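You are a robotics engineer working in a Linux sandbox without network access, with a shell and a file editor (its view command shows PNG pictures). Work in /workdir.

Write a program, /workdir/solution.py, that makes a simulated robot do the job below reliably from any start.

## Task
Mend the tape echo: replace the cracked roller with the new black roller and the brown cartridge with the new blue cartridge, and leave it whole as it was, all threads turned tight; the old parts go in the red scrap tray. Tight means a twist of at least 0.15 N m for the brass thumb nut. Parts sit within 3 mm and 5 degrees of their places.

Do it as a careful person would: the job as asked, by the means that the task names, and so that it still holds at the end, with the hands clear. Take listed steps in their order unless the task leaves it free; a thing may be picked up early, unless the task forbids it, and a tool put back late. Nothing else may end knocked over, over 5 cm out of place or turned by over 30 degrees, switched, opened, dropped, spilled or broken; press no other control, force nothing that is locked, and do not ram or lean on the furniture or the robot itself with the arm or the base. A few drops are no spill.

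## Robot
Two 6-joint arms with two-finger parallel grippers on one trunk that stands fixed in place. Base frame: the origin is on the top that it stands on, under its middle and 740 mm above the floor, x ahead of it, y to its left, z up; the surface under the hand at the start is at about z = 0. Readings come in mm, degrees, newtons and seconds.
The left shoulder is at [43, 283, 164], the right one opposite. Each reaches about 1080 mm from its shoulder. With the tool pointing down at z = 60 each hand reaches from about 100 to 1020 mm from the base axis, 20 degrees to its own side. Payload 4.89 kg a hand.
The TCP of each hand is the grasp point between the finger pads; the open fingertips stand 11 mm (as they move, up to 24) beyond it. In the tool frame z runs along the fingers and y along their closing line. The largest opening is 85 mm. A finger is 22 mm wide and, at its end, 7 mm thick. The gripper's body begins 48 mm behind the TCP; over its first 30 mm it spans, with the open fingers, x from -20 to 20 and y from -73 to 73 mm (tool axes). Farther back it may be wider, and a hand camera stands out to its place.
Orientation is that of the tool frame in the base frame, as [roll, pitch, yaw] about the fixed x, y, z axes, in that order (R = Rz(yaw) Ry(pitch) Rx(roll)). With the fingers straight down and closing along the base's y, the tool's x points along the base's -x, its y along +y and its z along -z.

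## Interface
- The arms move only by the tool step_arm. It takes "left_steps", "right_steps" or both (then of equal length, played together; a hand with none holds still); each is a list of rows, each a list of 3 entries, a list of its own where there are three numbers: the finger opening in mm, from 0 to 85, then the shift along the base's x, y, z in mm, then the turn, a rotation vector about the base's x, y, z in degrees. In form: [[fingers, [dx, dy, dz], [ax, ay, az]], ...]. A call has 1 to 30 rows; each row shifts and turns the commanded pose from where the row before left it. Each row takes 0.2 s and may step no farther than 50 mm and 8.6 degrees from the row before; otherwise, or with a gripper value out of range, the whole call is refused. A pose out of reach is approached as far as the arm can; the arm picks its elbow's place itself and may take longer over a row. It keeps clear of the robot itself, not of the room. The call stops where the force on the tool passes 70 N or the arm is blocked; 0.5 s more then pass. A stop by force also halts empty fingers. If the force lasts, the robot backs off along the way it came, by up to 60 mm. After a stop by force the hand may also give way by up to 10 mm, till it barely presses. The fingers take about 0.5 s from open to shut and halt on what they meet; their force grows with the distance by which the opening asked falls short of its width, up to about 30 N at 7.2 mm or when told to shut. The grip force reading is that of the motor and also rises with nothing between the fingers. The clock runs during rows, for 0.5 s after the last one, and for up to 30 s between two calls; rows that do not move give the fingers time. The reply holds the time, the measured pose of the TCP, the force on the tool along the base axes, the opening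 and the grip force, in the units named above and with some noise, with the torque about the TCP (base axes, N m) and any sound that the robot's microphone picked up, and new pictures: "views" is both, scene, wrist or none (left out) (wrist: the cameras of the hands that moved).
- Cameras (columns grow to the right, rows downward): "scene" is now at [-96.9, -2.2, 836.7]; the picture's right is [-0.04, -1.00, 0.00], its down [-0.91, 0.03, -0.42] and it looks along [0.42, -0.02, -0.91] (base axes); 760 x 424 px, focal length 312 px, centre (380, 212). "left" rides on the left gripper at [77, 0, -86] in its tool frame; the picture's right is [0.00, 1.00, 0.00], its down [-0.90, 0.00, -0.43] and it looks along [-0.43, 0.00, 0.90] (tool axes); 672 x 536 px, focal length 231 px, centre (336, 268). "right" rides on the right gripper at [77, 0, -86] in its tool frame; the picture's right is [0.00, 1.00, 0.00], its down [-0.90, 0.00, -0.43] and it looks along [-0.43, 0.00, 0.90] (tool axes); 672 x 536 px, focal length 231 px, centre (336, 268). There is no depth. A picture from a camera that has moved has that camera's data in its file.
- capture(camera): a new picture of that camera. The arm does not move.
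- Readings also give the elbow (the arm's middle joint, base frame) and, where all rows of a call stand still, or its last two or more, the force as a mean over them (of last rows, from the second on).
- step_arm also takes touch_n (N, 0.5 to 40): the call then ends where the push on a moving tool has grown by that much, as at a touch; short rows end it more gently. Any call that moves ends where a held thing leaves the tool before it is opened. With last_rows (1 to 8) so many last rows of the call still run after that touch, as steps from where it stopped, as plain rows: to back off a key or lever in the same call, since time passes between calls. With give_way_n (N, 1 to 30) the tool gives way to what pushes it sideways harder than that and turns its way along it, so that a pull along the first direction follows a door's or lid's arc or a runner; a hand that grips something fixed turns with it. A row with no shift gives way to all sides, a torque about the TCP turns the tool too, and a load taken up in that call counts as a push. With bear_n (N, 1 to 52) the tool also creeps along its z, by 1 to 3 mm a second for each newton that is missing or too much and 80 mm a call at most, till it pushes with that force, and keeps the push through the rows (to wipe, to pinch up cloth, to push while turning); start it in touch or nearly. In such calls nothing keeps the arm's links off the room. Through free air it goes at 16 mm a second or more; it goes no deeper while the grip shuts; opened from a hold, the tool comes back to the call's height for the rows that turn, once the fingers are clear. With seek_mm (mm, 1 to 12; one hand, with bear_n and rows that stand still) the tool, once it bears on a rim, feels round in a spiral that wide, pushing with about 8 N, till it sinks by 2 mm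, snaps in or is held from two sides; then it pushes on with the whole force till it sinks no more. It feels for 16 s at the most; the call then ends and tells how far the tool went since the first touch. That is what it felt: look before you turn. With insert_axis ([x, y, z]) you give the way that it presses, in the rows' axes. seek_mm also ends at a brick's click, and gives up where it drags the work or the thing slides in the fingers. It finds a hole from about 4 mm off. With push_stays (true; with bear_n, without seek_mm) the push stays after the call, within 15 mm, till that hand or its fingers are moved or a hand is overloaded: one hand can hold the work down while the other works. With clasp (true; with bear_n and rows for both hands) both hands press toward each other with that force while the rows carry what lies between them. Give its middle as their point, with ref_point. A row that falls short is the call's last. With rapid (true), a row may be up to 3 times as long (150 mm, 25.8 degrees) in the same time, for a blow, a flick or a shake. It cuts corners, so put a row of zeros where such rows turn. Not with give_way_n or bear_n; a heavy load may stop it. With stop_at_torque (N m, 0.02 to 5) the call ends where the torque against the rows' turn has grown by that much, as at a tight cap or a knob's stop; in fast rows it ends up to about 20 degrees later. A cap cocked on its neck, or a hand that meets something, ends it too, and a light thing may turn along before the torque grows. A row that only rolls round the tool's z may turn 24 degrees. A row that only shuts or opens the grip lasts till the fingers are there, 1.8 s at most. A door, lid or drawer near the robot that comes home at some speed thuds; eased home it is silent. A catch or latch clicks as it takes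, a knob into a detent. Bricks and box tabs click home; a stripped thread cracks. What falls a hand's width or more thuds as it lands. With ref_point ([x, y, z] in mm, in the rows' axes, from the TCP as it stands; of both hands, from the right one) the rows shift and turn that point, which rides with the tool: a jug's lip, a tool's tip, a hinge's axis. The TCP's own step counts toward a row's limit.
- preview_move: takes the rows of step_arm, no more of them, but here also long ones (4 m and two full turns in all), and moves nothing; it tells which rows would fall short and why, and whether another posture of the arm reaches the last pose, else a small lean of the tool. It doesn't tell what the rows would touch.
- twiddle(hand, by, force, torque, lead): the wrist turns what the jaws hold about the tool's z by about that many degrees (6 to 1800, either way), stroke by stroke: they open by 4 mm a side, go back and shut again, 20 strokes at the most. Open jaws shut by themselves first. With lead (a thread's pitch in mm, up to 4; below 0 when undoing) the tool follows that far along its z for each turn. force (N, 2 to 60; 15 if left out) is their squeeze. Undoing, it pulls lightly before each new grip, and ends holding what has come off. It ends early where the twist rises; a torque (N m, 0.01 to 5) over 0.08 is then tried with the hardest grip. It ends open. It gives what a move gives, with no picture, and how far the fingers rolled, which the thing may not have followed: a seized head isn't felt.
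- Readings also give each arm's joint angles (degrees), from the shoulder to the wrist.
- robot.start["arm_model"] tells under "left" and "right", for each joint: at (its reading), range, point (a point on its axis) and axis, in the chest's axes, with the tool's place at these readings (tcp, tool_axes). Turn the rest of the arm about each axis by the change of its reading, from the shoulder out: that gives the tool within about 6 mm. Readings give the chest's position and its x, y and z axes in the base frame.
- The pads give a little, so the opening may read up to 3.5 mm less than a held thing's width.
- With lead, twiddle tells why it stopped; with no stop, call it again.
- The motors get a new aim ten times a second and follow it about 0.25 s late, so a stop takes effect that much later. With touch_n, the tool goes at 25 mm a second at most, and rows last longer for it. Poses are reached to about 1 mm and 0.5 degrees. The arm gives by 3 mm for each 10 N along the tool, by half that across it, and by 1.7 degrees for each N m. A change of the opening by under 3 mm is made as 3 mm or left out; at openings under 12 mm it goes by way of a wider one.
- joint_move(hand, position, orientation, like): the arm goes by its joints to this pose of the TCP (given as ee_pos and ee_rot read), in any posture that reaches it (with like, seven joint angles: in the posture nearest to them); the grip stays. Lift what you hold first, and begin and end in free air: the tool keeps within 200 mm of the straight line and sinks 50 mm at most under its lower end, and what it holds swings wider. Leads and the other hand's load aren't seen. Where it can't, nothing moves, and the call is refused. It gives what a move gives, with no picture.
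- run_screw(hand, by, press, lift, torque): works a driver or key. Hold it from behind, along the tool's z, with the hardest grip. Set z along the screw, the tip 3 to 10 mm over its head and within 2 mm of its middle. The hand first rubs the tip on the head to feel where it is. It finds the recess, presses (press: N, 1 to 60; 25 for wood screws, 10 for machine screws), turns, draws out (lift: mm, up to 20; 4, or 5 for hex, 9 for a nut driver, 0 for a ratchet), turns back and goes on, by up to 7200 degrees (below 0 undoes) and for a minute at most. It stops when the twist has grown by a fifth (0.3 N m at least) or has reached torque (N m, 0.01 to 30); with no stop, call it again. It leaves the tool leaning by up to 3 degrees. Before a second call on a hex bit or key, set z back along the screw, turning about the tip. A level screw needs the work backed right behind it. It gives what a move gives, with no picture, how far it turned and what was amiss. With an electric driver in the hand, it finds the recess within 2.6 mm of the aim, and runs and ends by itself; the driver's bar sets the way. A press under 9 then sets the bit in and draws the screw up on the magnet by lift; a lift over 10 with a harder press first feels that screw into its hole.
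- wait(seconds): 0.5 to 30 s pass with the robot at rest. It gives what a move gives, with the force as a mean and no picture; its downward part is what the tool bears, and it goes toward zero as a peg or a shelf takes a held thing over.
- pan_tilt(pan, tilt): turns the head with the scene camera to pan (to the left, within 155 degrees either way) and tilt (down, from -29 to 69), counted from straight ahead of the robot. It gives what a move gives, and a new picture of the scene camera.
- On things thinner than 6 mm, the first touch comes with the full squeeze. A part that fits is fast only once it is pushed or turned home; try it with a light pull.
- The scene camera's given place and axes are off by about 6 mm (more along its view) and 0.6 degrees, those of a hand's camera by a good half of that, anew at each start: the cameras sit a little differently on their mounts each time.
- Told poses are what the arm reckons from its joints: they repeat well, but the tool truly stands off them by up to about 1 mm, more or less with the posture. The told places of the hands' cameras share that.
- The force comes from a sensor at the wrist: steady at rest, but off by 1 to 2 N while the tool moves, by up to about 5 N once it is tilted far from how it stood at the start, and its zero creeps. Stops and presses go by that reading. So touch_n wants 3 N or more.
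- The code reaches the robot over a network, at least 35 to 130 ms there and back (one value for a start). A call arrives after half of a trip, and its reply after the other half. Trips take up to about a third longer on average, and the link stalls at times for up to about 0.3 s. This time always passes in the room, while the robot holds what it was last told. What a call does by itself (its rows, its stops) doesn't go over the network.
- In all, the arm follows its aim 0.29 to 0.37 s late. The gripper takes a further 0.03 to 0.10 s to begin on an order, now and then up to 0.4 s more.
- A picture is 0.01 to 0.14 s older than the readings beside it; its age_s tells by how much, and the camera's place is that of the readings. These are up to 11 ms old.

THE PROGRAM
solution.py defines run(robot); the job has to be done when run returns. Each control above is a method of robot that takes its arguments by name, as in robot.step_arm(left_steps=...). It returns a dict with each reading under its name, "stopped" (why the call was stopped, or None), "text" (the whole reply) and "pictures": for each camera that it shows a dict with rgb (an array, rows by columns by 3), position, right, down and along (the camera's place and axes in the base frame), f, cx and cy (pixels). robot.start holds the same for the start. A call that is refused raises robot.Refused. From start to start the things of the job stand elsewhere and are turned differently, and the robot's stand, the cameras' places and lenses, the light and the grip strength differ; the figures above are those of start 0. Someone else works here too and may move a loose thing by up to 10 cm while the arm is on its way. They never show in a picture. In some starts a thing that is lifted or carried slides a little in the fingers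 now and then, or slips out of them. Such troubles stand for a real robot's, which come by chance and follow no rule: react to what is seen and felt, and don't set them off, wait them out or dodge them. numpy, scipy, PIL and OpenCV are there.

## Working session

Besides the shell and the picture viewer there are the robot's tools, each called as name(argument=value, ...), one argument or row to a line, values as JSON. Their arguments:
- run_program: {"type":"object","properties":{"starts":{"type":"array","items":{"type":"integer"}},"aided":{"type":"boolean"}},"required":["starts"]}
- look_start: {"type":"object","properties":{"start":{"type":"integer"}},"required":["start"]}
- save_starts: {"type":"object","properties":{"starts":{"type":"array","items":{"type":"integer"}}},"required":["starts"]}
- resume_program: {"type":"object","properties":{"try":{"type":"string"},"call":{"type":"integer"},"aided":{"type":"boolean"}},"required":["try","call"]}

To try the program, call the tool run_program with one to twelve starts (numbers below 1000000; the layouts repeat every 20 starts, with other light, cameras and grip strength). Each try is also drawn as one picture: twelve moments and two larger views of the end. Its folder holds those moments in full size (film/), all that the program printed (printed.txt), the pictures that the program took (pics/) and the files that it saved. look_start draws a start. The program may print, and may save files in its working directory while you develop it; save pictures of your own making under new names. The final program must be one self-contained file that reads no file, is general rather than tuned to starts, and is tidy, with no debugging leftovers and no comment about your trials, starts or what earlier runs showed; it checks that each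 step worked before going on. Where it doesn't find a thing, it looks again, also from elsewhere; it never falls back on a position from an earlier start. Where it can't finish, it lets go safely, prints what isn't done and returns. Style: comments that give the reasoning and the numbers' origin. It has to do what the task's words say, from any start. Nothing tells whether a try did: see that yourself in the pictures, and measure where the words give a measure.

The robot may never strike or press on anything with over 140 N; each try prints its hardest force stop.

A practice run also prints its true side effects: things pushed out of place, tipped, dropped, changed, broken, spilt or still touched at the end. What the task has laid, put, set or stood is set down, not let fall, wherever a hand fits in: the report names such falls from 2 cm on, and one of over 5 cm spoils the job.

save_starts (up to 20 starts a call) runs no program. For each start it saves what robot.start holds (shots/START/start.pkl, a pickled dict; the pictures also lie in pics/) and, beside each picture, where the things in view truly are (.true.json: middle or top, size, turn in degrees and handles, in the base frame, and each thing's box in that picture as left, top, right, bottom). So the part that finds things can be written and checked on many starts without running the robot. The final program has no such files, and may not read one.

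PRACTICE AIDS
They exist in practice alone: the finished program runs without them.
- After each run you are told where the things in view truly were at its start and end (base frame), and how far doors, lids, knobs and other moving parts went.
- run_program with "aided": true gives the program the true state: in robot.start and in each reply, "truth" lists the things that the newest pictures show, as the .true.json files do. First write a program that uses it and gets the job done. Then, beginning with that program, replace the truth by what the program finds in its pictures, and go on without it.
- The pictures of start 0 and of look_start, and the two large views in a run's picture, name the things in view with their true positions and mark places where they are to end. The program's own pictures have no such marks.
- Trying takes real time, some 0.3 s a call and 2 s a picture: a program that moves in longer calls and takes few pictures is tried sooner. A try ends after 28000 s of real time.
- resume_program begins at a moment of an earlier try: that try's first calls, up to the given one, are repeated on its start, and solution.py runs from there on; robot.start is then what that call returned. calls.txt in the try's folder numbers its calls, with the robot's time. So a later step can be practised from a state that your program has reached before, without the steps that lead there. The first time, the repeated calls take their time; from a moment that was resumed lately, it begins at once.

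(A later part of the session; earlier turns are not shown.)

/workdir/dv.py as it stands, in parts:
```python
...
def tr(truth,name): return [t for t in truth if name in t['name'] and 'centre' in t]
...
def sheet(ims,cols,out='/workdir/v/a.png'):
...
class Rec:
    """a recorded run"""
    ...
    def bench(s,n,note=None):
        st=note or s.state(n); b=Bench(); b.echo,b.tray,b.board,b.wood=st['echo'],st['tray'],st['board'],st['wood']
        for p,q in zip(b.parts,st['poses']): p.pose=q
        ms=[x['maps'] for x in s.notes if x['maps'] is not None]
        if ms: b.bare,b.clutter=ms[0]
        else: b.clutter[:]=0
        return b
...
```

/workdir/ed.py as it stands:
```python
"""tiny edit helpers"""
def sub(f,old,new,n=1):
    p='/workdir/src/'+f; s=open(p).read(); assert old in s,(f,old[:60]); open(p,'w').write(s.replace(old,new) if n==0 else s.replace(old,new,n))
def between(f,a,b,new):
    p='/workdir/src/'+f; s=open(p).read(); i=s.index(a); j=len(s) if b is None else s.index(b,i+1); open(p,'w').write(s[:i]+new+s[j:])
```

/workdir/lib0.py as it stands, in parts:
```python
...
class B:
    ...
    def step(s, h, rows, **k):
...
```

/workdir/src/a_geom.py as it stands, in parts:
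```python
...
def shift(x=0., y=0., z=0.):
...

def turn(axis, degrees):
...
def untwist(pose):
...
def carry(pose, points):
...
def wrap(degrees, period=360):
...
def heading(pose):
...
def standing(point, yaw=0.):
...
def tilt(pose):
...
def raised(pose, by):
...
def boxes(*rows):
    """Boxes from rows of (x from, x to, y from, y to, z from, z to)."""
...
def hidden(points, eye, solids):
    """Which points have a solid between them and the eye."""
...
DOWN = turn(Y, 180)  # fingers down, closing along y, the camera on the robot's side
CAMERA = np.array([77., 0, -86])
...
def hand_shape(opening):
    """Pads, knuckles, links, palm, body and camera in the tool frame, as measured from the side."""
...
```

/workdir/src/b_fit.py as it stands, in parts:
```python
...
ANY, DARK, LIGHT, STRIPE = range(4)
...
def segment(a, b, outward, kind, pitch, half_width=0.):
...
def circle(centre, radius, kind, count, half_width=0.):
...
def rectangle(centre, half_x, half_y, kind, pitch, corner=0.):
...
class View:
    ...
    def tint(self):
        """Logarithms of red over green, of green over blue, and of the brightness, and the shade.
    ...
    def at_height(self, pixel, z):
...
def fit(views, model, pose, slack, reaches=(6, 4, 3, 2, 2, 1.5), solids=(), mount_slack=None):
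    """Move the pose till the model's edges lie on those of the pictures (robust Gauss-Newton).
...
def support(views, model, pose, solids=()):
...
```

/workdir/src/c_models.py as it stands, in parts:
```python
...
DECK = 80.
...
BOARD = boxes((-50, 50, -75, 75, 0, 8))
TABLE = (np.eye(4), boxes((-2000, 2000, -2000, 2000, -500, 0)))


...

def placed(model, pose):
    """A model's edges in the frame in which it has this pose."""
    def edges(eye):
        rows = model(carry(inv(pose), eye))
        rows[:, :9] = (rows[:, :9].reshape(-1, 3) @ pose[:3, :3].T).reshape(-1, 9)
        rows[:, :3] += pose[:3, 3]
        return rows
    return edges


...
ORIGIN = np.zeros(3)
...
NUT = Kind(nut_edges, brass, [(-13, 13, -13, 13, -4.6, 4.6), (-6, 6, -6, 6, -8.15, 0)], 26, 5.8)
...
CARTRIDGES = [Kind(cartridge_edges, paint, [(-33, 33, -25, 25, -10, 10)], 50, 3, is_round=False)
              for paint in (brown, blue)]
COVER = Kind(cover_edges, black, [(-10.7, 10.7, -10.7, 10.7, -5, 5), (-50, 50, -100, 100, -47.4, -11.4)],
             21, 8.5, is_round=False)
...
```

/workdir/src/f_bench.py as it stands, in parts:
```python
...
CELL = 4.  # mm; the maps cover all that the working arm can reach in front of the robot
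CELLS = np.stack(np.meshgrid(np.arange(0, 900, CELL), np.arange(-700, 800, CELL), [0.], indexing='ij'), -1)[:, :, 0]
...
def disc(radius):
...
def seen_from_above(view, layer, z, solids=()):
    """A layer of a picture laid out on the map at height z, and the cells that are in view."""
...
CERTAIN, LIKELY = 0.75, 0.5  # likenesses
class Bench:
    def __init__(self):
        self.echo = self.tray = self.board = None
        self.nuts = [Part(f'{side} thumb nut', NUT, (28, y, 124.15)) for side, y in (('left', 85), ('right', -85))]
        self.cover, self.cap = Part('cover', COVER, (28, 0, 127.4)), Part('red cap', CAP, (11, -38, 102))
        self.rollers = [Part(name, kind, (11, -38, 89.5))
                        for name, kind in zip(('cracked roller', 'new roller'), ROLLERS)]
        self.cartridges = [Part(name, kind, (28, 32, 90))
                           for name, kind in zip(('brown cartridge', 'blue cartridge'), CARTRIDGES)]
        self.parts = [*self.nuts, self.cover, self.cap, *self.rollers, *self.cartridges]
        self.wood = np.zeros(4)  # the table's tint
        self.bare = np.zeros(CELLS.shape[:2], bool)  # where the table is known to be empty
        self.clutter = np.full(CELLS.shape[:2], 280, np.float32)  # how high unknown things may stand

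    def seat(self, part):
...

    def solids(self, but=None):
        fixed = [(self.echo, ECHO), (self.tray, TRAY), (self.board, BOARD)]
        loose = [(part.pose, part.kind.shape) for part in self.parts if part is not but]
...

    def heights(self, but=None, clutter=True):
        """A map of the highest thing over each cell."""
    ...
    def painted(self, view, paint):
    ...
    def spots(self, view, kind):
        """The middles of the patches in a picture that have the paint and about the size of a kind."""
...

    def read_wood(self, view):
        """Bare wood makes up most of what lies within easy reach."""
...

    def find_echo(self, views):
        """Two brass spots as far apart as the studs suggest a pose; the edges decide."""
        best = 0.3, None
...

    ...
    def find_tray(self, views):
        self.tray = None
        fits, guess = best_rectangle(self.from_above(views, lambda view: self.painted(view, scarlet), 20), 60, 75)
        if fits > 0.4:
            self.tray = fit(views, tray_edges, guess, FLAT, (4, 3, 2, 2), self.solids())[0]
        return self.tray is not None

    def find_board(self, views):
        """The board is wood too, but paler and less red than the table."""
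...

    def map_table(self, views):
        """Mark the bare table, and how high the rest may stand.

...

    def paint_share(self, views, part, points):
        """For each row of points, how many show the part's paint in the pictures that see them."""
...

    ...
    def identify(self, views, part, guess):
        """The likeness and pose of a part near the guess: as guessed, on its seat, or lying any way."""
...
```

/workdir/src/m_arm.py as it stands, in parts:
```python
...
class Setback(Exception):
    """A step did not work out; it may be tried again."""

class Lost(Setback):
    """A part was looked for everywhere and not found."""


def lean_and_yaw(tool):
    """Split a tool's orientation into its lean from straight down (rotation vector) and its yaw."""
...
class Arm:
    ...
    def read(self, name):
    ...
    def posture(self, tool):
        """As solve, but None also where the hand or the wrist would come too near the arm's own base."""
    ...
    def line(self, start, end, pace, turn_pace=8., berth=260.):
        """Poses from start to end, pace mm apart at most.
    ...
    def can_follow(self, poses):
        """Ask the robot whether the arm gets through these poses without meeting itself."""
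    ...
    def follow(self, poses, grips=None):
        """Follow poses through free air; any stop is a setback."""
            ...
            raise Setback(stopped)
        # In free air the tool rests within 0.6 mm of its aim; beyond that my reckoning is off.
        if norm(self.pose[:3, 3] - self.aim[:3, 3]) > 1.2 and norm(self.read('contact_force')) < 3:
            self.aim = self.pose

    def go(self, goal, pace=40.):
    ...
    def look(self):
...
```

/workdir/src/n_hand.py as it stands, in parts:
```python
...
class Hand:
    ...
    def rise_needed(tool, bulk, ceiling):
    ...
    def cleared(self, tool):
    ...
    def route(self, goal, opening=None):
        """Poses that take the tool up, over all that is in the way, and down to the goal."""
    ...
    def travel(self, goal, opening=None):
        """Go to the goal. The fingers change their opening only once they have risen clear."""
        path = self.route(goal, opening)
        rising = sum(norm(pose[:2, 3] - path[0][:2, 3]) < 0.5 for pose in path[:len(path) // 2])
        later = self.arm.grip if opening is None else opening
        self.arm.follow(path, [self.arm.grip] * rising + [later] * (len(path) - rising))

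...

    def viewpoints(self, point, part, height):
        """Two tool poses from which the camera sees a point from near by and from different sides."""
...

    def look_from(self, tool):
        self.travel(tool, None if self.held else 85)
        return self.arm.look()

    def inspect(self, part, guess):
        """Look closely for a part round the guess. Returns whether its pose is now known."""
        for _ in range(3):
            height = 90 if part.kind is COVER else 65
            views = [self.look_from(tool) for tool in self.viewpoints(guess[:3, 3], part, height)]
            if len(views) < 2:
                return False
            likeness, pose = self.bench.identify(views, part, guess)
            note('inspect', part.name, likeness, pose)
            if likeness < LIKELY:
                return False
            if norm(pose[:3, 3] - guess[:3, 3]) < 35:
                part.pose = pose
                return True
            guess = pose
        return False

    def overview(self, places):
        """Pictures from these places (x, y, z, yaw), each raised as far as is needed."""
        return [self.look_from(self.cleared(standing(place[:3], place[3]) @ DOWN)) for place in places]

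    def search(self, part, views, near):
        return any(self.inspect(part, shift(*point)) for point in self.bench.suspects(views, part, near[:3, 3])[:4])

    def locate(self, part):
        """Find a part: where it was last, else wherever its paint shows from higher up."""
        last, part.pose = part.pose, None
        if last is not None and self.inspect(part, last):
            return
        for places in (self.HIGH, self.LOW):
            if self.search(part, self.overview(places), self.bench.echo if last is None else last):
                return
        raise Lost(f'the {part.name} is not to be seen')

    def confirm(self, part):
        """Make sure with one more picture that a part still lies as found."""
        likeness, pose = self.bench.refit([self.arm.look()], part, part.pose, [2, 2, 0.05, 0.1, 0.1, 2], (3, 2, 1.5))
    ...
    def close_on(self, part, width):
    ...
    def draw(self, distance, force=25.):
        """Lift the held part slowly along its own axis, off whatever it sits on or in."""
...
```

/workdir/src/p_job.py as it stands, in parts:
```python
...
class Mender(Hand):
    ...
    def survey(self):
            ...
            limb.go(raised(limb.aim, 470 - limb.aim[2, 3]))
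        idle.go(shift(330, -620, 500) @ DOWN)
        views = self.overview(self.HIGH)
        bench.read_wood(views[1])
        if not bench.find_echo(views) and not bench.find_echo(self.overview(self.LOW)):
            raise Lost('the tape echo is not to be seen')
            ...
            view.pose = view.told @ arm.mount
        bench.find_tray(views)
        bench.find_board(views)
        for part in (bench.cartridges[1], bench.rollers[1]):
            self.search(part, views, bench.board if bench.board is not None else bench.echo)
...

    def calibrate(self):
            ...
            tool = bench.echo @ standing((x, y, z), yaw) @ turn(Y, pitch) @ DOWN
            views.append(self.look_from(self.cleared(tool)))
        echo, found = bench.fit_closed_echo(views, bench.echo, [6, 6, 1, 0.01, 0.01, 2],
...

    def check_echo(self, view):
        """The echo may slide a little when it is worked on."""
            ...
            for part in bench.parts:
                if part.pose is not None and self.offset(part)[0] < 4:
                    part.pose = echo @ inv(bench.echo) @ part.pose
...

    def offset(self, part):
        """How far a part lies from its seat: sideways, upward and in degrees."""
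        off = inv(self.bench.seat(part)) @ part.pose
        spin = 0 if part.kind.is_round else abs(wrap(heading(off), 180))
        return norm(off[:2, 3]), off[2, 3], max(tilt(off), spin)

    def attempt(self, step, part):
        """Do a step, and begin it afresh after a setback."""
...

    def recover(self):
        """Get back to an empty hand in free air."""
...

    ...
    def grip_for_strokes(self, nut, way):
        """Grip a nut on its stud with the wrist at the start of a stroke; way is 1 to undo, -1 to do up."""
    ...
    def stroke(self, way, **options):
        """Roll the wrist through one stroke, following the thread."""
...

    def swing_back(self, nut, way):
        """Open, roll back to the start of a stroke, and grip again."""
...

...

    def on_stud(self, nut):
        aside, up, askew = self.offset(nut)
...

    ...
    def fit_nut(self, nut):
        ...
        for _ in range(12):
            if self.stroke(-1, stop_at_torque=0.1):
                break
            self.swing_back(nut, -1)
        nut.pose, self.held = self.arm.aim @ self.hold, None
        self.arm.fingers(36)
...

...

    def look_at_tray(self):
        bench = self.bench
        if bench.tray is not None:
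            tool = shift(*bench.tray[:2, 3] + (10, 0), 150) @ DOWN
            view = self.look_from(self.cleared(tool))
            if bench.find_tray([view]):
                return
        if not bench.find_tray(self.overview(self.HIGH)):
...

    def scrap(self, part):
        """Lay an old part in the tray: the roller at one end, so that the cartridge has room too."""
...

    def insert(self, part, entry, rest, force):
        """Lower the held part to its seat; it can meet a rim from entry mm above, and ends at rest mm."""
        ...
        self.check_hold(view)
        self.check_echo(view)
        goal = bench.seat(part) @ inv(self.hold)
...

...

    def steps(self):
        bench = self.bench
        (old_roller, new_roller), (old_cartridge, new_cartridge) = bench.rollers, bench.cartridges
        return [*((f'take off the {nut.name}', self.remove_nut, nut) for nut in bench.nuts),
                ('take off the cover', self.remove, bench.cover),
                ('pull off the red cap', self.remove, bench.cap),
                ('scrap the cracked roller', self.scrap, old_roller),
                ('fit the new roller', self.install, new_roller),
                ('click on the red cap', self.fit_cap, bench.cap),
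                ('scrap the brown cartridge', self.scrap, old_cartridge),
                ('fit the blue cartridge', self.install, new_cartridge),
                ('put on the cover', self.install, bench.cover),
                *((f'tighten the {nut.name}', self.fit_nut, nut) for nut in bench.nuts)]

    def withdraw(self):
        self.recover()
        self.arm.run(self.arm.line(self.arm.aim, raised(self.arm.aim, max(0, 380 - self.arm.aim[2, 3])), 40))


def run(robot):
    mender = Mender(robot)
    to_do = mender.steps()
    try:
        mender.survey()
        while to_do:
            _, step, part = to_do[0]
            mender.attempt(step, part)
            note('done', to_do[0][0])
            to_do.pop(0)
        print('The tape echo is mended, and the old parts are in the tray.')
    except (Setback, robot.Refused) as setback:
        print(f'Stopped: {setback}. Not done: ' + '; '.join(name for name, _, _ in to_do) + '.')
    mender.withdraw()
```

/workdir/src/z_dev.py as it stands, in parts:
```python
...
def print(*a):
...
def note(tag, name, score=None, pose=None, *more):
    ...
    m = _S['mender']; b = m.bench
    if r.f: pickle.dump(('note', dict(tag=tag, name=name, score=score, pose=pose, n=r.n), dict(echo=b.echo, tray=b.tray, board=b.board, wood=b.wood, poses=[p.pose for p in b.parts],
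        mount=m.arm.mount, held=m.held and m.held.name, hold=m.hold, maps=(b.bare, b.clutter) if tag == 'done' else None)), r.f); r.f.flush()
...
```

```bash
cd /workdir; cat > /tmp/e.py <<'E'
import sys; sys.path.insert(0,'/workdir')
from ed import *
# ---- leaflet
sub('c_models.py',"TABLE = (np.eye(4), boxes((-2000, 2000, -2000, 2000, -500, 0)))\n",
"""# The leaflet is an A3 sheet that leans back by 30 degrees; its frame lies at the middle of its foot.
LEAFLET = boxes(*[(x, 195, -210, 210, 0, min(265, (x + 20) * np.sqrt(3))) for x in range(0, 160, 20)])
LEAFLET_FACE = turn(Y, -60)
""")
sub('c_models.py','def placed(model, pose):','''def leaflet_edges(eye):
    """The sheet's outline, the lines between its panels and the frame in the last one."""
    found = [rectangle(159 * X, 149, 210, ANY, 12), rectangle(np.array([73, -149, 0]), 32, 45, DARK, 12),
             segment((148, -200, 0), (148, 200, 0), X, ANY, 12)]
    return np.vstack(found + [segment((20, y, 0), (278, y, 0), Y, STRIPE, 12, 1.) for y in (-100, 0, 100)])


def placed(model, pose):''')
sub('f_bench.py',"self.echo = self.tray = self.board = None","self.echo = self.tray = self.board = self.leaflet = None")
sub('f_bench.py',"(self.board, BOARD)]","(self.board, BOARD), (self.leaflet, LEAFLET)]")
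between('f_bench.py','    def map_table(self, views):','    def paint_share','''    def find_leaflet(self, views):
        """Its picture of the blue cartridge suggests a pose; the edges decide."""
        best, model, picture = (0.3, None), placed(leaflet_edges, LEAFLET_FACE), carry(LEAFLET_FACE, (215, 48, 0))
        for view in views:
            for spot, yaw in itertools.product(self.spots(view, CARTRIDGES[1]), range(-30, 31, 6)):
                guess = standing(view.at_height(spot, picture[2]), yaw) @ shift(*-picture)
                pose, found = fit(views, model, guess, [10, 10, 2, 0.01, 0.01, 4], (6, 4, 3, 2))
                best = max(best, (found, pose), key=lambda pair: pair[0])
        self.leaflet = best[1]

    def map_table(self, views):
        """Mark the bare table, and how high the rest may stand.

        Glare and shadows move with the camera, so one picture with wood in it clears a cell.
        A small strange patch is a part, a large one a heap of cloth or, if that was not
        found, the leaflet.
        """
        bare, seen = np.zeros((2, *CELLS.shape[:2]), bool)
        for view in views:
            is_wood, in_view = seen_from_above(view, self.painted(view, wood), 0, self.solids())
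            bare, seen = bare | (in_view & (is_wood > 0.5)), seen | in_view
        known = cv2.dilate((self.heights(clutter=False) > 0).astype(np.uint8), disc(14)) > 0
        strange = seen & ~bare & ~known & (CELLS[..., 0] > 200)
        strange = cv2.morphologyEx(strange.astype(np.uint8), cv2.MORPH_OPEN, disc(8))
        strange = cv2.morphologyEx(strange, cv2.MORPH_CLOSE, disc(16))
        _, patches, stats, _ = cv2.connectedComponentsWithStats(strange)
        small = stats[patches, cv2.CC_STAT_AREA] * CELL ** 2 < 85 ** 2
        self.clutter = (strange * np.where(small, 25, 280 if self.leaflet is None else 70)).astype(np.float32)
        self.bare = bare & (strange == 0)
        if self.leaflet is not None:  # the table ends behind it, and the floor is wood too
            self.bare &= carry(inv(self.leaflet), CELLS)[..., 0] < 190

''')
# ---- arm
sub('m_arm.py','''        # In free air the tool rests within 0.6 mm of its aim; beyond that my reckoning is off.
        if norm(self.pose[:3, 3] - self.aim[:3, 3]) > 1.2 and norm(self.read('contact_force')) < 3:
''','''        # In free air the tool rests within 1 mm and 0.5 degrees of its aim; beyond that my reckoning is off.
        off = untwist(inv(self.aim) @ self.pose)
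        if (norm(off[:3]) > 1.2 or norm(off[3:5]) > 0.5) and norm(self.read('contact_force')) < 3:
''')
# ---- hand
sub('n_hand.py','''        path = self.route(goal, opening)
        rising =''','''        path = self.route(goal, opening)
        if not self.arm.can_follow(path):
            raise OutOfReach('the arm cannot get there')
        rising =''')
sub('m_arm.py','class Lost(Setback):','''class OutOfReach(Setback):
    """The arm would not get there, and has not moved."""


class Lost(Setback):''')
between('n_hand.py','    def viewpoints(self','    def search(self','''    def look_from(self, tool):
        """A picture from this pose, as a list that is empty if the arm cannot get there."""
        if self.arm.posture(tool) is None:
            return []
        try:
            self.travel(tool, None if self.held else 85)
        except OutOfReach:
            return []
        return [self.arm.look()]

    def close_views(self, point, spread, height, count, part=None):
        """Pictures of what lies within spread of a point, from near by and from different sides."""
        ceiling, bulk, options = self.ceiling(), self.bulk(None if self.held else 85), []
        ring = point + circle(ORIGIN, spread, ANY, 8)[:, :3]
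        now = lean_and_yaw(self.arm.aim)[1]
        for yaw, ahead, aside in itertools.product(range(-180, 180, 30), (0, 70), (0, -60, 60)):
            tool = standing(point, yaw) @ shift(ahead, aside, height + ahead / 2) @ DOWN
            tool = raised(tool, max(0, self.rise_needed(tool, bulk, ceiling)))
            eye = carry(tool, CAMERA)
            unseen = hidden(ring, eye, self.bench.solids(part) + [(tool, hand_shape(85))]).mean()
            cost = norm(eye - point) + 300 * unseen + 0.15 * abs(wrap(yaw - now)) + 0.2 * abs(yaw) + 0.3 * abs(aside)
            options.append((cost, eye, tool))
        views = []
        for _, eye, tool in sorted(options, key=lambda option: option[0]):
            if len(views) < count and all(norm(eye - view.eye) > 70 for view in views):
                views += self.look_from(tool)
        return views

    def inspect(self, part, guess):
        """Look closely for a part round the guess. Returns whether its pose is now known."""
        for _ in range(3):
            views = self.close_views(guess[:3, 3], part.kind.width / 2, 90 if part.kind is COVER else 65, 2, part)
            if len(views) < 2:
                return False
            likeness, pose = self.bench.identify(views, part, guess)
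            note('inspect', part.name, likeness, pose)
            if likeness < LIKELY:
                return False
            if norm(pose[:3, 3] - guess[:3, 3]) < 35:
                part.pose = pose
                if pose[2, 3] > DECK:
                    self.check_echo(views, part)
                return True
            guess = pose
        return False

    def check_echo(self, views, measured):
        """The echo may slide a little when it is worked on; seated parts go with it, save one just measured."""
        bench = self.bench
        poses = [self.arm.pose @ self.hold if part is self.held else part.pose for part in bench.parts]
        solids = [(pose, part.kind.shape) for part, pose in zip(bench.parts, poses) if pose is not None]
        echo, found = fit(views, deck_edges, bench.echo, [3, 3, 0.01, 0.01, 0.01, 1], (8, 6, 4, 3, 2, 1.5), solids)
        note('echo', 'echo', found, echo, untwist(inv(bench.echo) @ echo))
        if found > 0.5:
            for part in bench.parts:
                if part is not measured and part.pose is not None and bench.offset(part)[0] < 4:
                    part.pose = echo @ inv(bench.echo) @ part.pose
            bench.echo = echo

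    def overview(self, places):
        """Pictures from these places (x, y, z, yaw), each raised as far as is needed."""
        tools = [self.cleared(standing(place[:3], place[3]) @ DOWN) for place in places]
        return [view for tool in tools for view in self.look_from(tool)]

''')
sub('f_bench.py','    def solids(self, but=None):','''    def offset(self, part):
        """How far a part lies from its seat: sideways, upward and in degrees."""
        off = inv(self.seat(part)) @ part.pose
        spin = 0 if part.kind.is_round else abs(wrap(heading(off), 180))
        return norm(off[:2, 3]), off[2, 3], max(tilt(off), spin)

    def solids(self, but=None):''')
# ---- job
between('p_job.py','    def check_echo(self, view):','    def recover','''    def attempt(self, step):
        """Do a step, and begin it afresh after a setback."""
        for _ in range(7):
            try:
                return step()
            except Lost:
                raise
            except Setback as setback:
                print(f'Trying again: {setback}.')
                self.recover()
        raise Setback('too many setbacks')

''')
sub('p_job.py','self.offset(','self.bench.offset(',0)
sub('p_job.py','self.check_echo(view)','self.check_echo([view], part)')
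sub('p_job.py','''        idle.go(shift(330, -620, 500) @ DOWN)
        views = self.overview(self.HIGH)
        bench.read_wood(views[1])
''','''        # Pointing straight ahead, the idle arm's shoulder is farthest from the work.
        idle.go(shift(520, -400, 560) @ DOWN)
        views = self.overview(self.HIGH)
        if not views:
            raise Setback('the hand gets no view of the table')
        bench.read_wood(views)
        bench.find_leaflet(views)
''')
between('f_bench.py','    def read_wood','    def find_echo','''    def read_wood(self, views):
        """Bare wood makes up most of what lies within easy reach."""
        near = (abs(CELLS[..., 0] - 300) < 150) & (abs(CELLS[..., 1]) < 550)
        tints = [tint[seen & near] for tint, seen in (seen_from_above(view, view.tint, 0) for view in views)]
        self.wood = np.median(np.vstack(tints), axis=0) * (1, 1, 1, 0)

''')
sub('p_job.py',"views.append(self.look_from(self.cleared(tool)))","views += self.look_from(self.cleared(tool))")
sub('p_job.py','''        bench.find_tray(views)
        bench.find_board(views)
''','''        bench.find_leaflet(views)
        bench.find_tray(views)
        bench.find_board(views)
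''')
between('p_job.py','    def swing_back','    def on_stud','''    def swing_back(self, nut, way, side_load):
        """Open, roll back to the start of a stroke, and grip again.

        The hand also gives way to the mean side load of the last stroke (the arm yields 0.15 mm
        a newton), so that it comes to turn about the stud's true axis and does not shove the echo.
        """
        start = shift(*np.clip(0.1 * side_load[:2], -0.6, 0.6)) @ self.arm.aim
        nut.pose, self.held = start @ self.hold, None
        back = [start @ turn(Z, way * share * self.STROKE) for share in np.arange(15) / 14]
        self.arm.follow(back, [36] * len(back))
        self.close_on(nut, NUT.width)

    def pulls_free(self):
        """Whether the gripped nut follows a light pull; on its thread it holds back by 3 N a mm."""
        arm, gripped = self.arm, self.arm.aim
        at_rest = arm.read('contact_force')[2]
        for up in (2.5, 5):
            arm.follow([raised(gripped, up)] * 3)
            if at_rest - arm.read('contact_force')[2] > 2.5:
                arm.follow([gripped] * 2)
                return False
        return True

    def unscrew(self, nut):
        """Turn a nut till it is free, and lift it off its stud. The thread is 5 mm long."""
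        self.grip_for_strokes(nut, 1)
        for _ in range(12):
            load = self.arm.read('contact_force')
            if self.stroke(1):
                raise Setback('the nut could not be turned')
            load = (load + self.arm.read('contact_force')) / 2
            if (self.arm.aim @ self.hold)[2, 3] > nut.seat[2, 3] + 3.5 and self.pulls_free():
                return self.draw(16, 12)
            self.swing_back(nut, 1, load)
        raise Setback('the nut does not come free')

''')
sub('p_job.py','''            if self.stroke(-1, stop_at_torque=0.1):
                break
            self.swing_back(nut, -1)
''','''            load = self.arm.read('contact_force')
            if self.stroke(-1, stop_at_torque=0.1):
                break
            self.swing_back(nut, -1, (load + self.arm.read('contact_force')) / 2)
''')
between('p_job.py','    def look_at_tray','    def scrap','''    def look_at_tray(self):
        bench = self.bench
        if bench.tray is None or not bench.find_tray(self.close_views(bench.tray[:3, 3], 70, 140, 1)):
            if not bench.find_tray(self.overview(self.HIGH)):
                raise Lost('the scrap tray is not to be seen')

''')
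sub('f_bench.py','''        self.tray = None
        fits, guess''','''        self.tray = None
        if not views:
            return False
        fits, guess''')
between('p_job.py','    def steps(self):',None,'''    def steps(self):
        """Each step first looks whether it is done already, so doing one again is a check on it."""
        bench = self.bench
        (old_roller, new_roller), (old_cartridge, new_cartridge) = bench.rollers, bench.cartridges
        plan = [*(('take off', self.remove_nut, nut) for nut in bench.nuts),
                ('take off', self.remove, bench.cover), ('pull off', self.remove, bench.cap),
                ('scrap', self.scrap, old_roller), ('fit', self.install, new_roller),
                ('click on', self.fit_cap, bench.cap),
                ('scrap', self.scrap, old_cartridge), ('fit', self.install, new_cartridge),
                ('put on', self.install, bench.cover), *(('tighten', self.fit_nut, nut) for nut in bench.nuts),
                ('check on', self.scrap, old_roller), ('check on', self.scrap, old_cartridge)]
        return [('find the things', self.survey)] + [
            (f'{verb} the {part.name}', functools.partial(step, part)) for verb, step, part in plan]

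    def withdraw(self):
        self.recover()
        self.arm.run(self.arm.line(self.arm.aim, raised(self.arm.aim, max(0, 380 - self.arm.aim[2, 3])), 40))


def run(robot):
    mender = Mender(robot)
    to_do = mender.steps()
    try:
        while to_do:
            mender.attempt(to_do[0][1])
            note('done', to_do[0][0])
            to_do.pop(0)
        print('The tape echo is mended, and the old parts are in the tray.')
    except (Setback, robot.Refused) as setback:
        print(f'Stopped: {setback}. Not done: ' + '; '.join(name for name, _ in to_do) + '.')
    mender.withdraw()
''')
sub('z_dev.py',"board=b.board,","board=b.board, leaflet=b.leaflet,")
E
python3 /tmp/e.py && sed -i "s/b.echo,b.tray,b.board,b.wood=st\['echo'\],st\['tray'\],st\['board'\],st\['wood'\]/b.echo,b.tray,b.board,b.wood,b.leaflet=st['echo'],st['tray'],st['board'],st['wood'],st.get('leaflet')/" dv.py && ./build.sh
cat > /tmp/a.py <<'E'
exec(open('/workdir/dv.py').read())
import time
ims=[]
for run in ('024_start12','024_start0','024_start2','024_start9'):
    R=Rec(run); V=[R.view(i,np.eye(4)) for i in R.caps[:3]]; b=R.bench(30); T=R.calls[0][2]['truth']; t=tr(T,'leaflet')[0]
    w=b.wood; b.read_wood(V); t0=time.time(); b.find_leaflet(V)
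    print(run,w,b.wood,time.time()-t0,b.leaflet[:3,3],heading(b.leaflet),support(V,placed(leaflet_edges,LEAFLET_FACE),b.leaflet),t['centre'],t['yaw'])
    V=[R.view(i) for i in R.caps[:3]]; b.find_leaflet(V); b.map_table(V)
    print('   ',b.leaflet[:3,3],heading(b.leaflet),support(V,placed(leaflet_edges,LEAFLET_FACE),b.leaflet))
    m=np.dstack([b.bare*120,b.heights()*.9,b.clutter*3]).clip(0,255).astype('u1')[::-1,::-1]; ims.append(cv2.resize(m,None,fx=1.3,fy=1.3,interpolation=0))
sheet(ims,2)
E
python3 /tmp/a.py
```

```text
1674 solution.py
024_start12 [ 0.3   0.44  4.78 -0.  ] [ 0.26  0.43  4.74 -0.  ] 1.8398687839508057 [335.08  25.55  -4.63] 0.27483000946909986 0.3883069743299968 [430.0, 30.0, 133.0] -90.0
    [335.08  25.55  -4.63] 0.27483000946909986 0.3883069743299968
024_start0 [ 0.28  0.43  4.84 -0.  ] [ 0.28  0.43  4.88 -0.  ] 3.3579115867614746 [481.94  28.48  -1.12] 0.028638695308033965 0.5594987616881981 [580.0, 30.0, 133.0] -90.0
    [481.94  28.48  -1.12] 0.028638695308033965 0.5594987616881981
024_start2 [ 0.34  0.49  4.94 -0.  ] [ 0.34  0.49  4.93 -0.  ] 3.8126659393310547 [531.85  29.16  -0.08] -0.28975695576784705 0.6297867114499971 [631.0, 32.0, 133.0] -90.0
    [531.85  29.16  -0.08] -0.28975695576784705 0.6297867114499971
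024_start9 [ 0.39  0.54  4.69 -0.  ] [ 0.39  0.54  4.68 -0.  ] 3.5090436935424805 [531.82 -76.08  -0.49] -1.0009158153346551 0.67653876338129 [633.0, -78.0, 133.0] -91.0
    [531.82 -76.08  -0.49] -1.0009158153346551 0.67653876338129
```

View /workdir/v/a.png

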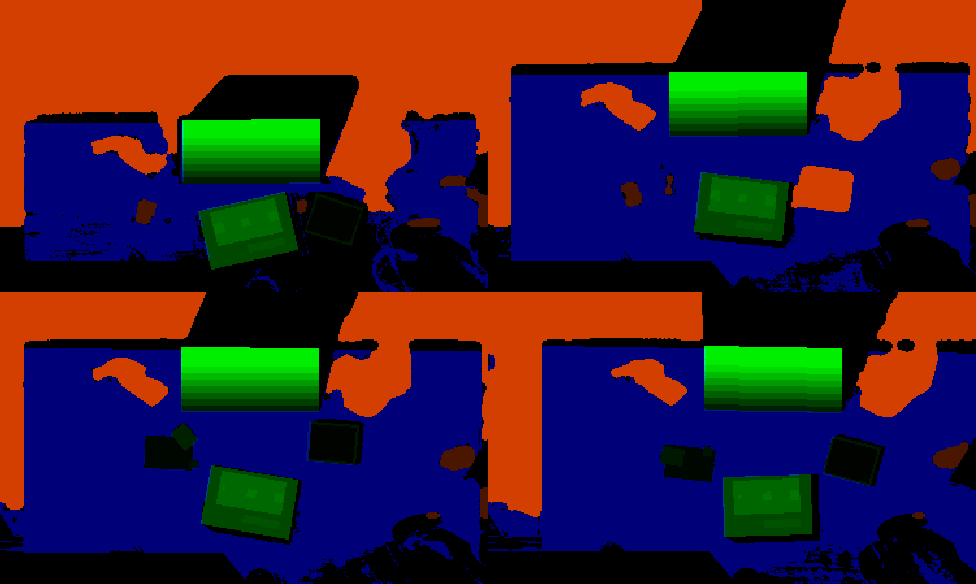

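run_program(
  starts=[0,1,2,3,9,12],
  aided=true,
)

```text
start 0: the program ran to its end; ended at 504 s after 355 calls; force stops 0; side effects: none; picture: runs/025_start0/film.png
truly, at the start (base frame, mm): green tape echo middle [259.0, 18.0, 65.0], turned -96.0 degrees; new black roller middle [379.0, 260.0, 15.0], turned -101.0 degrees; blue cartridge middle [300.0, 354.0, 17.0], turned -74.0 degrees; cream head cover middle [287.0, 15.0, 107.0], turned -96.0 degrees; brass thumb nut middle [296.0, 99.0, 122.0], turned -96.0 degrees; brass thumb nut middle [277.0, -70.0, 122.0], turned -96.0 degrees; scrap tray top [314.0, -225.0, 4.0], turned -99.0 degrees; tape echo leaflet middle [580.0, 30.0, 133.0], turned -90.0 degrees; green t-shirt middle [566.0, -347.0, 34.0], its own corners (two of the hem, then the upper outer ends) [[497.0, -347.0, 2.0], [554.0, -347.0, 1.0], [594.0, -441.0, 1.0], [507.0, -265.0, 5.0]], the middle of its top edge [657.0, -353.0, 2.0], 21% lying open; red scrap tray middle [314.0, -225.0, 13.0], turned -99.0 degrees; napkin middle [582.0, 412.0, 18.0], its own corners [[606.0, 521.0, 1.0], [562.0, 439.0, 2.0], [546.0, 280.0, 1.0], [634.0, 389.0, 1.0]], 26% lying open; spares board middle [347.0, 288.0, 4.0], turned -97.0 degrees
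truly, at the end (base frame, mm): green tape echo middle [259.0, 18.0, 65.0], turned -96.0 degrees; new black roller middle [379.0, 260.0, 15.0], turned -101.0 degrees; blue cartridge middle [300.0, 354.0, 17.0], turned -74.0 degrees; cream head cover middle [409.0, 493.0, 27.0], turned -93.0 degrees; red roller cap middle [393.0, -5.0, 6.0], turned -90.0 degrees; brass thumb nut middle [416.0, 68.0, 7.0], turned -66.0 degrees; brass thumb nut middle [408.0, -68.0, 7.0], turned -113.0 degrees; cracked roller middle [266.0, -21.0, 90.0], turned -96.0 degrees; brown cartridge middle [290.0, 46.0, 90.0], turned -96.0 degrees; scrap tray top [314.0, -225.0, 4.0], turned -99.0 degrees; tape echo leaflet middle [580.0, 30.0, 133.0], turned -90.0 degrees; green t-shirt middle [566.0, -347.0, 34.0], its own corners (two of the hem, then the upper outer ends) [[497.0, -347.0, 2.0], [554.0, -347.0, 1.0], [594.0, -441.0, 1.0], [507.0, -265.0, 5.0]], the middle of its top edge [657.0, -353.0, 2.0], 21% lying open; red scrap tray middle [314.0, -225.0, 13.0], turned -99.0 degrees
Stopped: the cracked roller is not to be seen. Not done: scrap the cracked roller; fit the new roller; click on the red cap; scrap the brown cartridge; fit the blue cartridge; put on the cover; tighten the left thumb nut; tighten the right thumb nut; check on the cracked roller; check on the brown cartridge.

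start 1: the program ran to its end; ended at 584 s after 453 calls; force stops 0; side effects: none; picture: runs/025_start1/film.png
truly, at the start (base frame, mm): green tape echo middle [268.0, -62.0, 65.0], turned -102.0 degrees; new black roller middle [335.0, 162.0, 15.0], turned 32.0 degrees; blue cartridge middle [316.0, 256.0, 18.0], turned -9.0 degrees; cream head cover middle [295.0, -68.0, 107.0], turned -102.0 degrees; brass thumb nut middle [313.0, 15.0, 122.0], turned -102.0 degrees; brass thumb nut middle [277.0, -151.0, 122.0], turned -102.0 degrees; scrap tray top [255.0, -328.0, 4.0], turned -89.0 degrees; green t-shirt middle [516.0, -447.0, 34.0], its own corners (two of the hem, then the upper outer ends) [[447.0, -447.0, 2.0], [504.0, -447.0, 1.0], [545.0, -541.0, 1.0], [457.0, -365.0, 5.0]], the middle of its top edge [607.0, -452.0, 2.0], 21% lying open; tape echo leaflet middle [530.0, -70.0, 133.0], turned -90.0 degrees; napkin middle [532.0, 312.0, 18.0], its own corners [[556.0, 421.0, 1.0], [512.0, 339.0, 2.0], [496.0, 180.0, 1.0], [584.0, 289.0, 1.0]], 26% lying open
truly, at the end (base frame, mm): green tape echo middle [268.0, -62.0, 65.0], turned -102.0 degrees; blue cartridge middle [316.0, 255.0, 18.0], turned -9.0 degrees; cream head cover middle [296.0, 156.0, 35.0], turned -15.0 degrees; red roller cap middle [384.0, -188.0, 6.0], turned -90.0 degrees; brass thumb nut middle [377.0, -252.0, 7.0], turned -158.0 degrees; cracked roller middle [257.0, -293.0, 11.0], turned -135.0 degrees; scrap tray top [255.0, -328.0, 4.0], turned -89.0 degrees; green t-shirt middle [516.0, -447.0, 34.0], its own corners (two of the hem, then the upper outer ends) [[447.0, -447.0, 2.0], [504.0, -447.0, 1.0], [545.0, -541.0, 1.0], [457.0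, -365.0, 5.0]], the middle of its top edge [607.0, -452.0, 2.0], 21% lying open; red scrap tray middle [255.0, -328.0, 13.0], turned -89.0 degrees; tape echo leaflet middle [530.0, -70.0, 133.0], turned -90.0 degrees
Trying again: the fingers cannot get at the cracked roller.
Stopped: the cracked roller is not to be seen. Not done: scrap the cracked roller; fit the new roller; click on the red cap; scrap the brown cartridge; fit the blue cartridge; put on the cover; tighten the left thumb nut; tighten the right thumb nut; check on the cracked roller; check on the brown cartridge.

start 2: the program ran to its end; ended at 504 s after 374 calls; force stops 0; side effects: none; picture: runs/025_start2/film.png
truly, at the start (base frame, mm): green tape echo middle [253.0, 31.0, 65.0], turned -100.0 degrees; new black roller middle [367.0, 203.0, 13.0], turned 81.0 degrees; blue cartridge middle [453.0, 232.0, 18.0], turned -48.0 degrees; cream head cover middle [281.0, 27.0, 107.0], turned -100.0 degrees; brass thumb nut middle [295.0, 111.0, 122.0], turned -100.0 degrees; brass thumb nut middle [266.0, -57.0, 122.0], turned -100.0 degrees; scrap tray top [435.0, -223.0, 4.0], turned -95.0 degrees; green t-shirt middle [616.0, -347.0, 34.0], its own corners (two of the hem, then the upper outer ends) [[547.0, -347.0, 2.0], [604.0, -347.0, 1.0], [644.0, -441.0, 1.0], [557.0, -265.0, 5.0]], the middle of its top edge [707.0, -353.0, 2.0], 21% lying open; spares board middle [403.0, 280.0, 4.0], turned -93.0 degrees; red scrap tray middle [435.0, -223.0, 13.0], turned -95.0 degrees; tape echo leaflet middle [631.0, 32.0, 133.0], turned -90.0 degrees; napkin middle [632.0, 412.0, 18.0], its own corners [[656.0, 521.0, 1.0], [612.0, 439.0, 2.0], [596.0, 280.0, 1.0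], [684.0, 389.0, 1.0]], 26% lying open
truly, at the end (base frame, mm): green tape echo middle [253.0, 31.0, 65.0], turned -100.0 degrees; new black roller middle [367.0, 203.0, 13.0], turned 81.0 degrees; blue cartridge middle [453.0, 232.0, 18.0], turned -48.0 degrees; cream head cover middle [367.0, 484.0, 27.0], turned -90.0 degrees; red roller cap middle [263.0, -196.0, 6.0], turned -90.0 degrees; brass thumb nut middle [441.0, 94.0, 7.0], turned 112.0 degrees; brass thumb nut middle [415.0, -62.0, 7.0], turned -113.0 degrees; cracked roller middle [257.0, -8.0, 90.0], turned -100.0 degrees; brown cartridge middle [286.0, 58.0, 90.0], turned -100.0 degrees; scrap tray top [435.0, -223.0, 4.0], turned -95.0 degrees; green t-shirt middle [616.0, -347.0, 34.0], its own corners (two of the hem, then the upper outer ends) [[547.0, -347.0, 2.0], [604.0, -347.0, 1.0], [644.0, -441.0, 1.0], [557.0, -265.0, 5.0]], the middle of its top edge [707.0, -353.0, 2.0], 21% lying open; red scrap tray middle [435.0, -223.0, 13.0], turned -95.0 degrees; tape echo leaflet middle [631.0, 32.0, 133.0], turned -90.0 degrees
Stopped: the cracked roller is not to be seen. Not done: scrap the cracked roller; fit the new roller; click on the red cap; scrap the brown cartridge; fit the blue cartridge; put on the cover; tighten the left thumb nut; tighten the right thumb nut; check on the cracked roller; check on the brown cartridge.

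start 3: the program ran to its end; ended at 485 s after 333 calls; force stops 0; side effects: none; picture: runs/025_start3/film.png
truly, at the start (base frame, mm): green tape echo middle [286.0, 31.0, 65.0], turned -93.0 degrees; new black roller middle [402.0, 259.0, 15.0], turned 96.0 degrees; blue cartridge middle [322.0, 325.0, 18.0], turned -105.0 degrees; cream head cover middle [314.0, 30.0, 107.0], turned -93.0 degrees; brass thumb nut middle [318.0, 115.0, 122.0], turned -93.0 degrees; brass thumb nut middle [310.0, -55.0, 122.0], turned -93.0 degrees; scrap tray top [323.0, -228.0, 4.0], turned -117.0 degrees; green t-shirt middle [566.0, -347.0, 34.0], its own corners (two of the hem, then the upper outer ends) [[497.0, -347.0, 2.0], [554.0, -347.0, 1.0], [594.0, -441.0, 1.0], [507.0, -265.0, 5.0]], the middle of its top edge [657.0, -353.0, 2.0], 21% lying open; tape echo leaflet middle [585.0, 51.0, 133.0], turned -90.0 degrees; napkin middle [582.0, 412.0, 18.0], its own corners [[606.0, 521.0, 1.0], [562.0, 439.0, 2.0], [546.0, 280.0, 1.0], [634.0, 389.0, 1.0]], 26% lying open; spares board middle [351.0, 285.0, 4.0], turned -86.0 degrees; red scrap tray middle [323.0, -228.0, 13.0], turned -117.0 degrees
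truly, at the end (base frame, mm): green tape echo middle [286.0, 31.0, 65.0], turned -93.0 degrees; new black roller middle [402.0, 259.0, 15.0], turned 96.0 degrees; blue cartridge middle [322.0, 325.0, 18.0], turned -105.0 degrees; cream head cover middle [359.0, 492.0, 27.0], turned -90.0 degrees; red roller cap middle [432.0, -5.0, 6.0], turned -90.0 degrees; brass thumb nut middle [256.0, 229.0, 7.0], turned -97.0 degrees; brass thumb nut middle [433.0, -76.0, 7.0], turned -127.0 degrees; cracked roller middle [336.0, -195.0, 11.0], turned -30.0 degrees; brown cartridge middle [316.0, 62.0, 90.0], turned -93.0 degrees; scrap tray top [323.0, -228.0, 4.0], turned -117.0 degrees; tape echo leaflet middle [585.0, 51.0, 133.0], turned -90.0 degrees; red scrap tray middle [323.0, -228.0, 13.0], turned -117.0 degrees
Stopped: the cracked roller is not to be seen. Not done: scrap the cracked roller; fit the new roller; click on the red cap; scrap the brown cartridge; fit the blue cartridge; put on the cover; tighten the left thumb nut; tighten the right thumb nut; check on the cracked roller; check on the brown cartridge.

start 9: the program ran to its end; ended at 487 s after 327 calls; force stops 0; side effects: none; picture: runs/025_start9/film.png
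truly, at the start (base frame, mm): green tape echo middle [242.0, -60.0, 65.0], turned -88.0 degrees; new black roller middle [408.0, 124.0, 15.0], turned -78.0 degrees; blue cartridge middle [393.0, 232.0, 18.0], turned 169.0 degrees; cream head cover middle [270.0, -59.0, 107.0], turned -88.0 degrees; brass thumb nut middle [267.0, 26.0, 122.0], turned -88.0 degrees; brass thumb nut middle [273.0, -144.0, 122.0], turned -88.0 degrees; scrap tray top [380.0, -320.0, 4.0], turned -105.0 degrees; green t-shirt middle [616.0, -447.0, 34.0], its own corners (two of the hem, then the upper outer ends) [[547.0, -447.0, 2.0], [604.0, -447.0, 1.0], [644.0, -541.0, 1.0], [557.0, -365.0, 5.0]], the middle of its top edge [707.0, -453.0, 2.0], 21% lying open; tape echo leaflet middle [633.0, -78.0, 133.0], turned -91.0 degrees; red scrap tray middle [380.0, -320.0, 13.0], turned -105.0 degrees; spares board middle [370.0, 177.0, 4.0], turned -96.0 degrees
truly, at the end (base frame, mm): green tape echo middle [242.0, -60.0, 65.0], turned -88.0 degrees; new black roller middle [408.0, 124.0, 15.0], turned -78.0 degrees; blue cartridge middle [393.0, 232.0, 18.0], turned 169.0 degrees; cream head cover middle [415.0, -60.0, 27.0], turned -90.0 degrees; red roller cap middle [278.0, -260.0, 6.0], turned -90.0 degrees; brass thumb nut middle [225.0, 156.0, 7.0], turned 157.0 degrees; cracked roller middle [254.0, -98.0, 90.0], turned -88.0 degrees; brown cartridge middle [269.0, -27.0, 90.0], turned -88.0 degrees; scrap tray top [380.0, -320.0, 4.0], turned -105.0 degrees; red scrap tray middle [380.0, -320.0, 13.0], turned -105.0 degrees
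Stopped: the cracked roller is not to be seen. Not done: scrap the cracked roller; fit the new roller; click on the red cap; scrap the brown cartridge; fit the blue cartridge; put on the cover; tighten the left thumb nut; tighten the right thumb nut; check on the cracked roller; check on the brown cartridge.

start 12: the program ran to its end; ended at 524 s after 414 calls; force stops 0; side effects: none; picture: runs/025_start12/film.png
truly, at the start (base frame, mm): green tape echo middle [189.0, 36.0, 65.0], turned -77.0 degrees; new black roller middle [215.0, 283.0, 15.0], turned 73.0 degrees; blue cartridge middle [243.0, 353.0, 16.0], turned 75.0 degrees; cream head cover middle [216.0, 42.0, 107.0], turned -77.0 degrees; brass thumb nut middle [197.0, 125.0, 122.0], turned -77.0 degrees; brass thumb nut middle [235.0, -41.0, 122.0], turned -77.0 degrees; scrap tray top [226.0, -229.0, 4.0], turned -108.0 degrees; tape echo leaflet middle [430.0, 30.0, 133.0], turned -90.0 degrees; napkin middle [432.0, 412.0, 18.0], its own corners [[456.0, 521.0, 1.0], [412.0, 439.0, 2.0], [396.0, 280.0, 1.0], [484.0, 389.0, 1.0]], 26% lying open; green t-shirt middle [416.0, -347.0, 34.0], its own corners (two of the hem, then the upper outer ends) [[347.0, -347.0, 2.0], [404.0, -347.0, 1.0], [445.0, -441.0, 1.0], [357.0, -265.0, 5.0]], the middle of its top edge [507.0, -352.0, 2.0], 21% lying open
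truly, at the end (base frame, mm): green tape echo middle [189.0, 36.0, 65.0], turned -77.0 degrees; new black roller middle [215.0, 283.0, 15.0], turned 73.0 degrees; blue cartridge middle [243.0, 353.0, 16.0], turned 75.0 degrees; cream head cover middle [328.0, 563.0, 27.0], turned -75.0 degrees; red roller cap middle [304.0, 292.0, 6.0], turned -90.0 degrees; brass thumb nut middle [271.0, 236.0, 7.0], turned -113.0 degrees; brass thumb nut middle [335.0, 427.0, 7.0], turned -127.0 degrees; cracked roller middle [264.0, -204.0, 11.0], turned -74.0 degrees; brown cartridge middle [209.0, 73.0, 90.0], turned -77.0 degrees; scrap tray top [226.0, -229.0, 4.0], turned -108.0 degrees; red scrap tray middle [226.0, -229.0, 13.0], turned -108.0 degrees; tape echo leaflet middle [430.0, 30.0, 133.0], turned -90.0 degrees; green t-shirt middle [416.0, -347.0, 34.0], its own corners (two of the hem, then the upper outer ends) [[347.0, -347.0, 2.0], [404.0, -347.0, 1.0], [445.0, -441.0, 1.0], [357.0, -265.0, 5.0]], the middle of its top edge [507.0, -352.0, 2.0], 21% lying open
Stopped: the cracked roller is not to be seen. Not done: scrap the cracked roller; fit the new roller; click on the red cap; scrap the brown cartridge; fit the blue cartridge; put on the cover; tighten the left thumb nut; tighten the right thumb nut; check on the cracked roller; check on the brown cartridge.
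```

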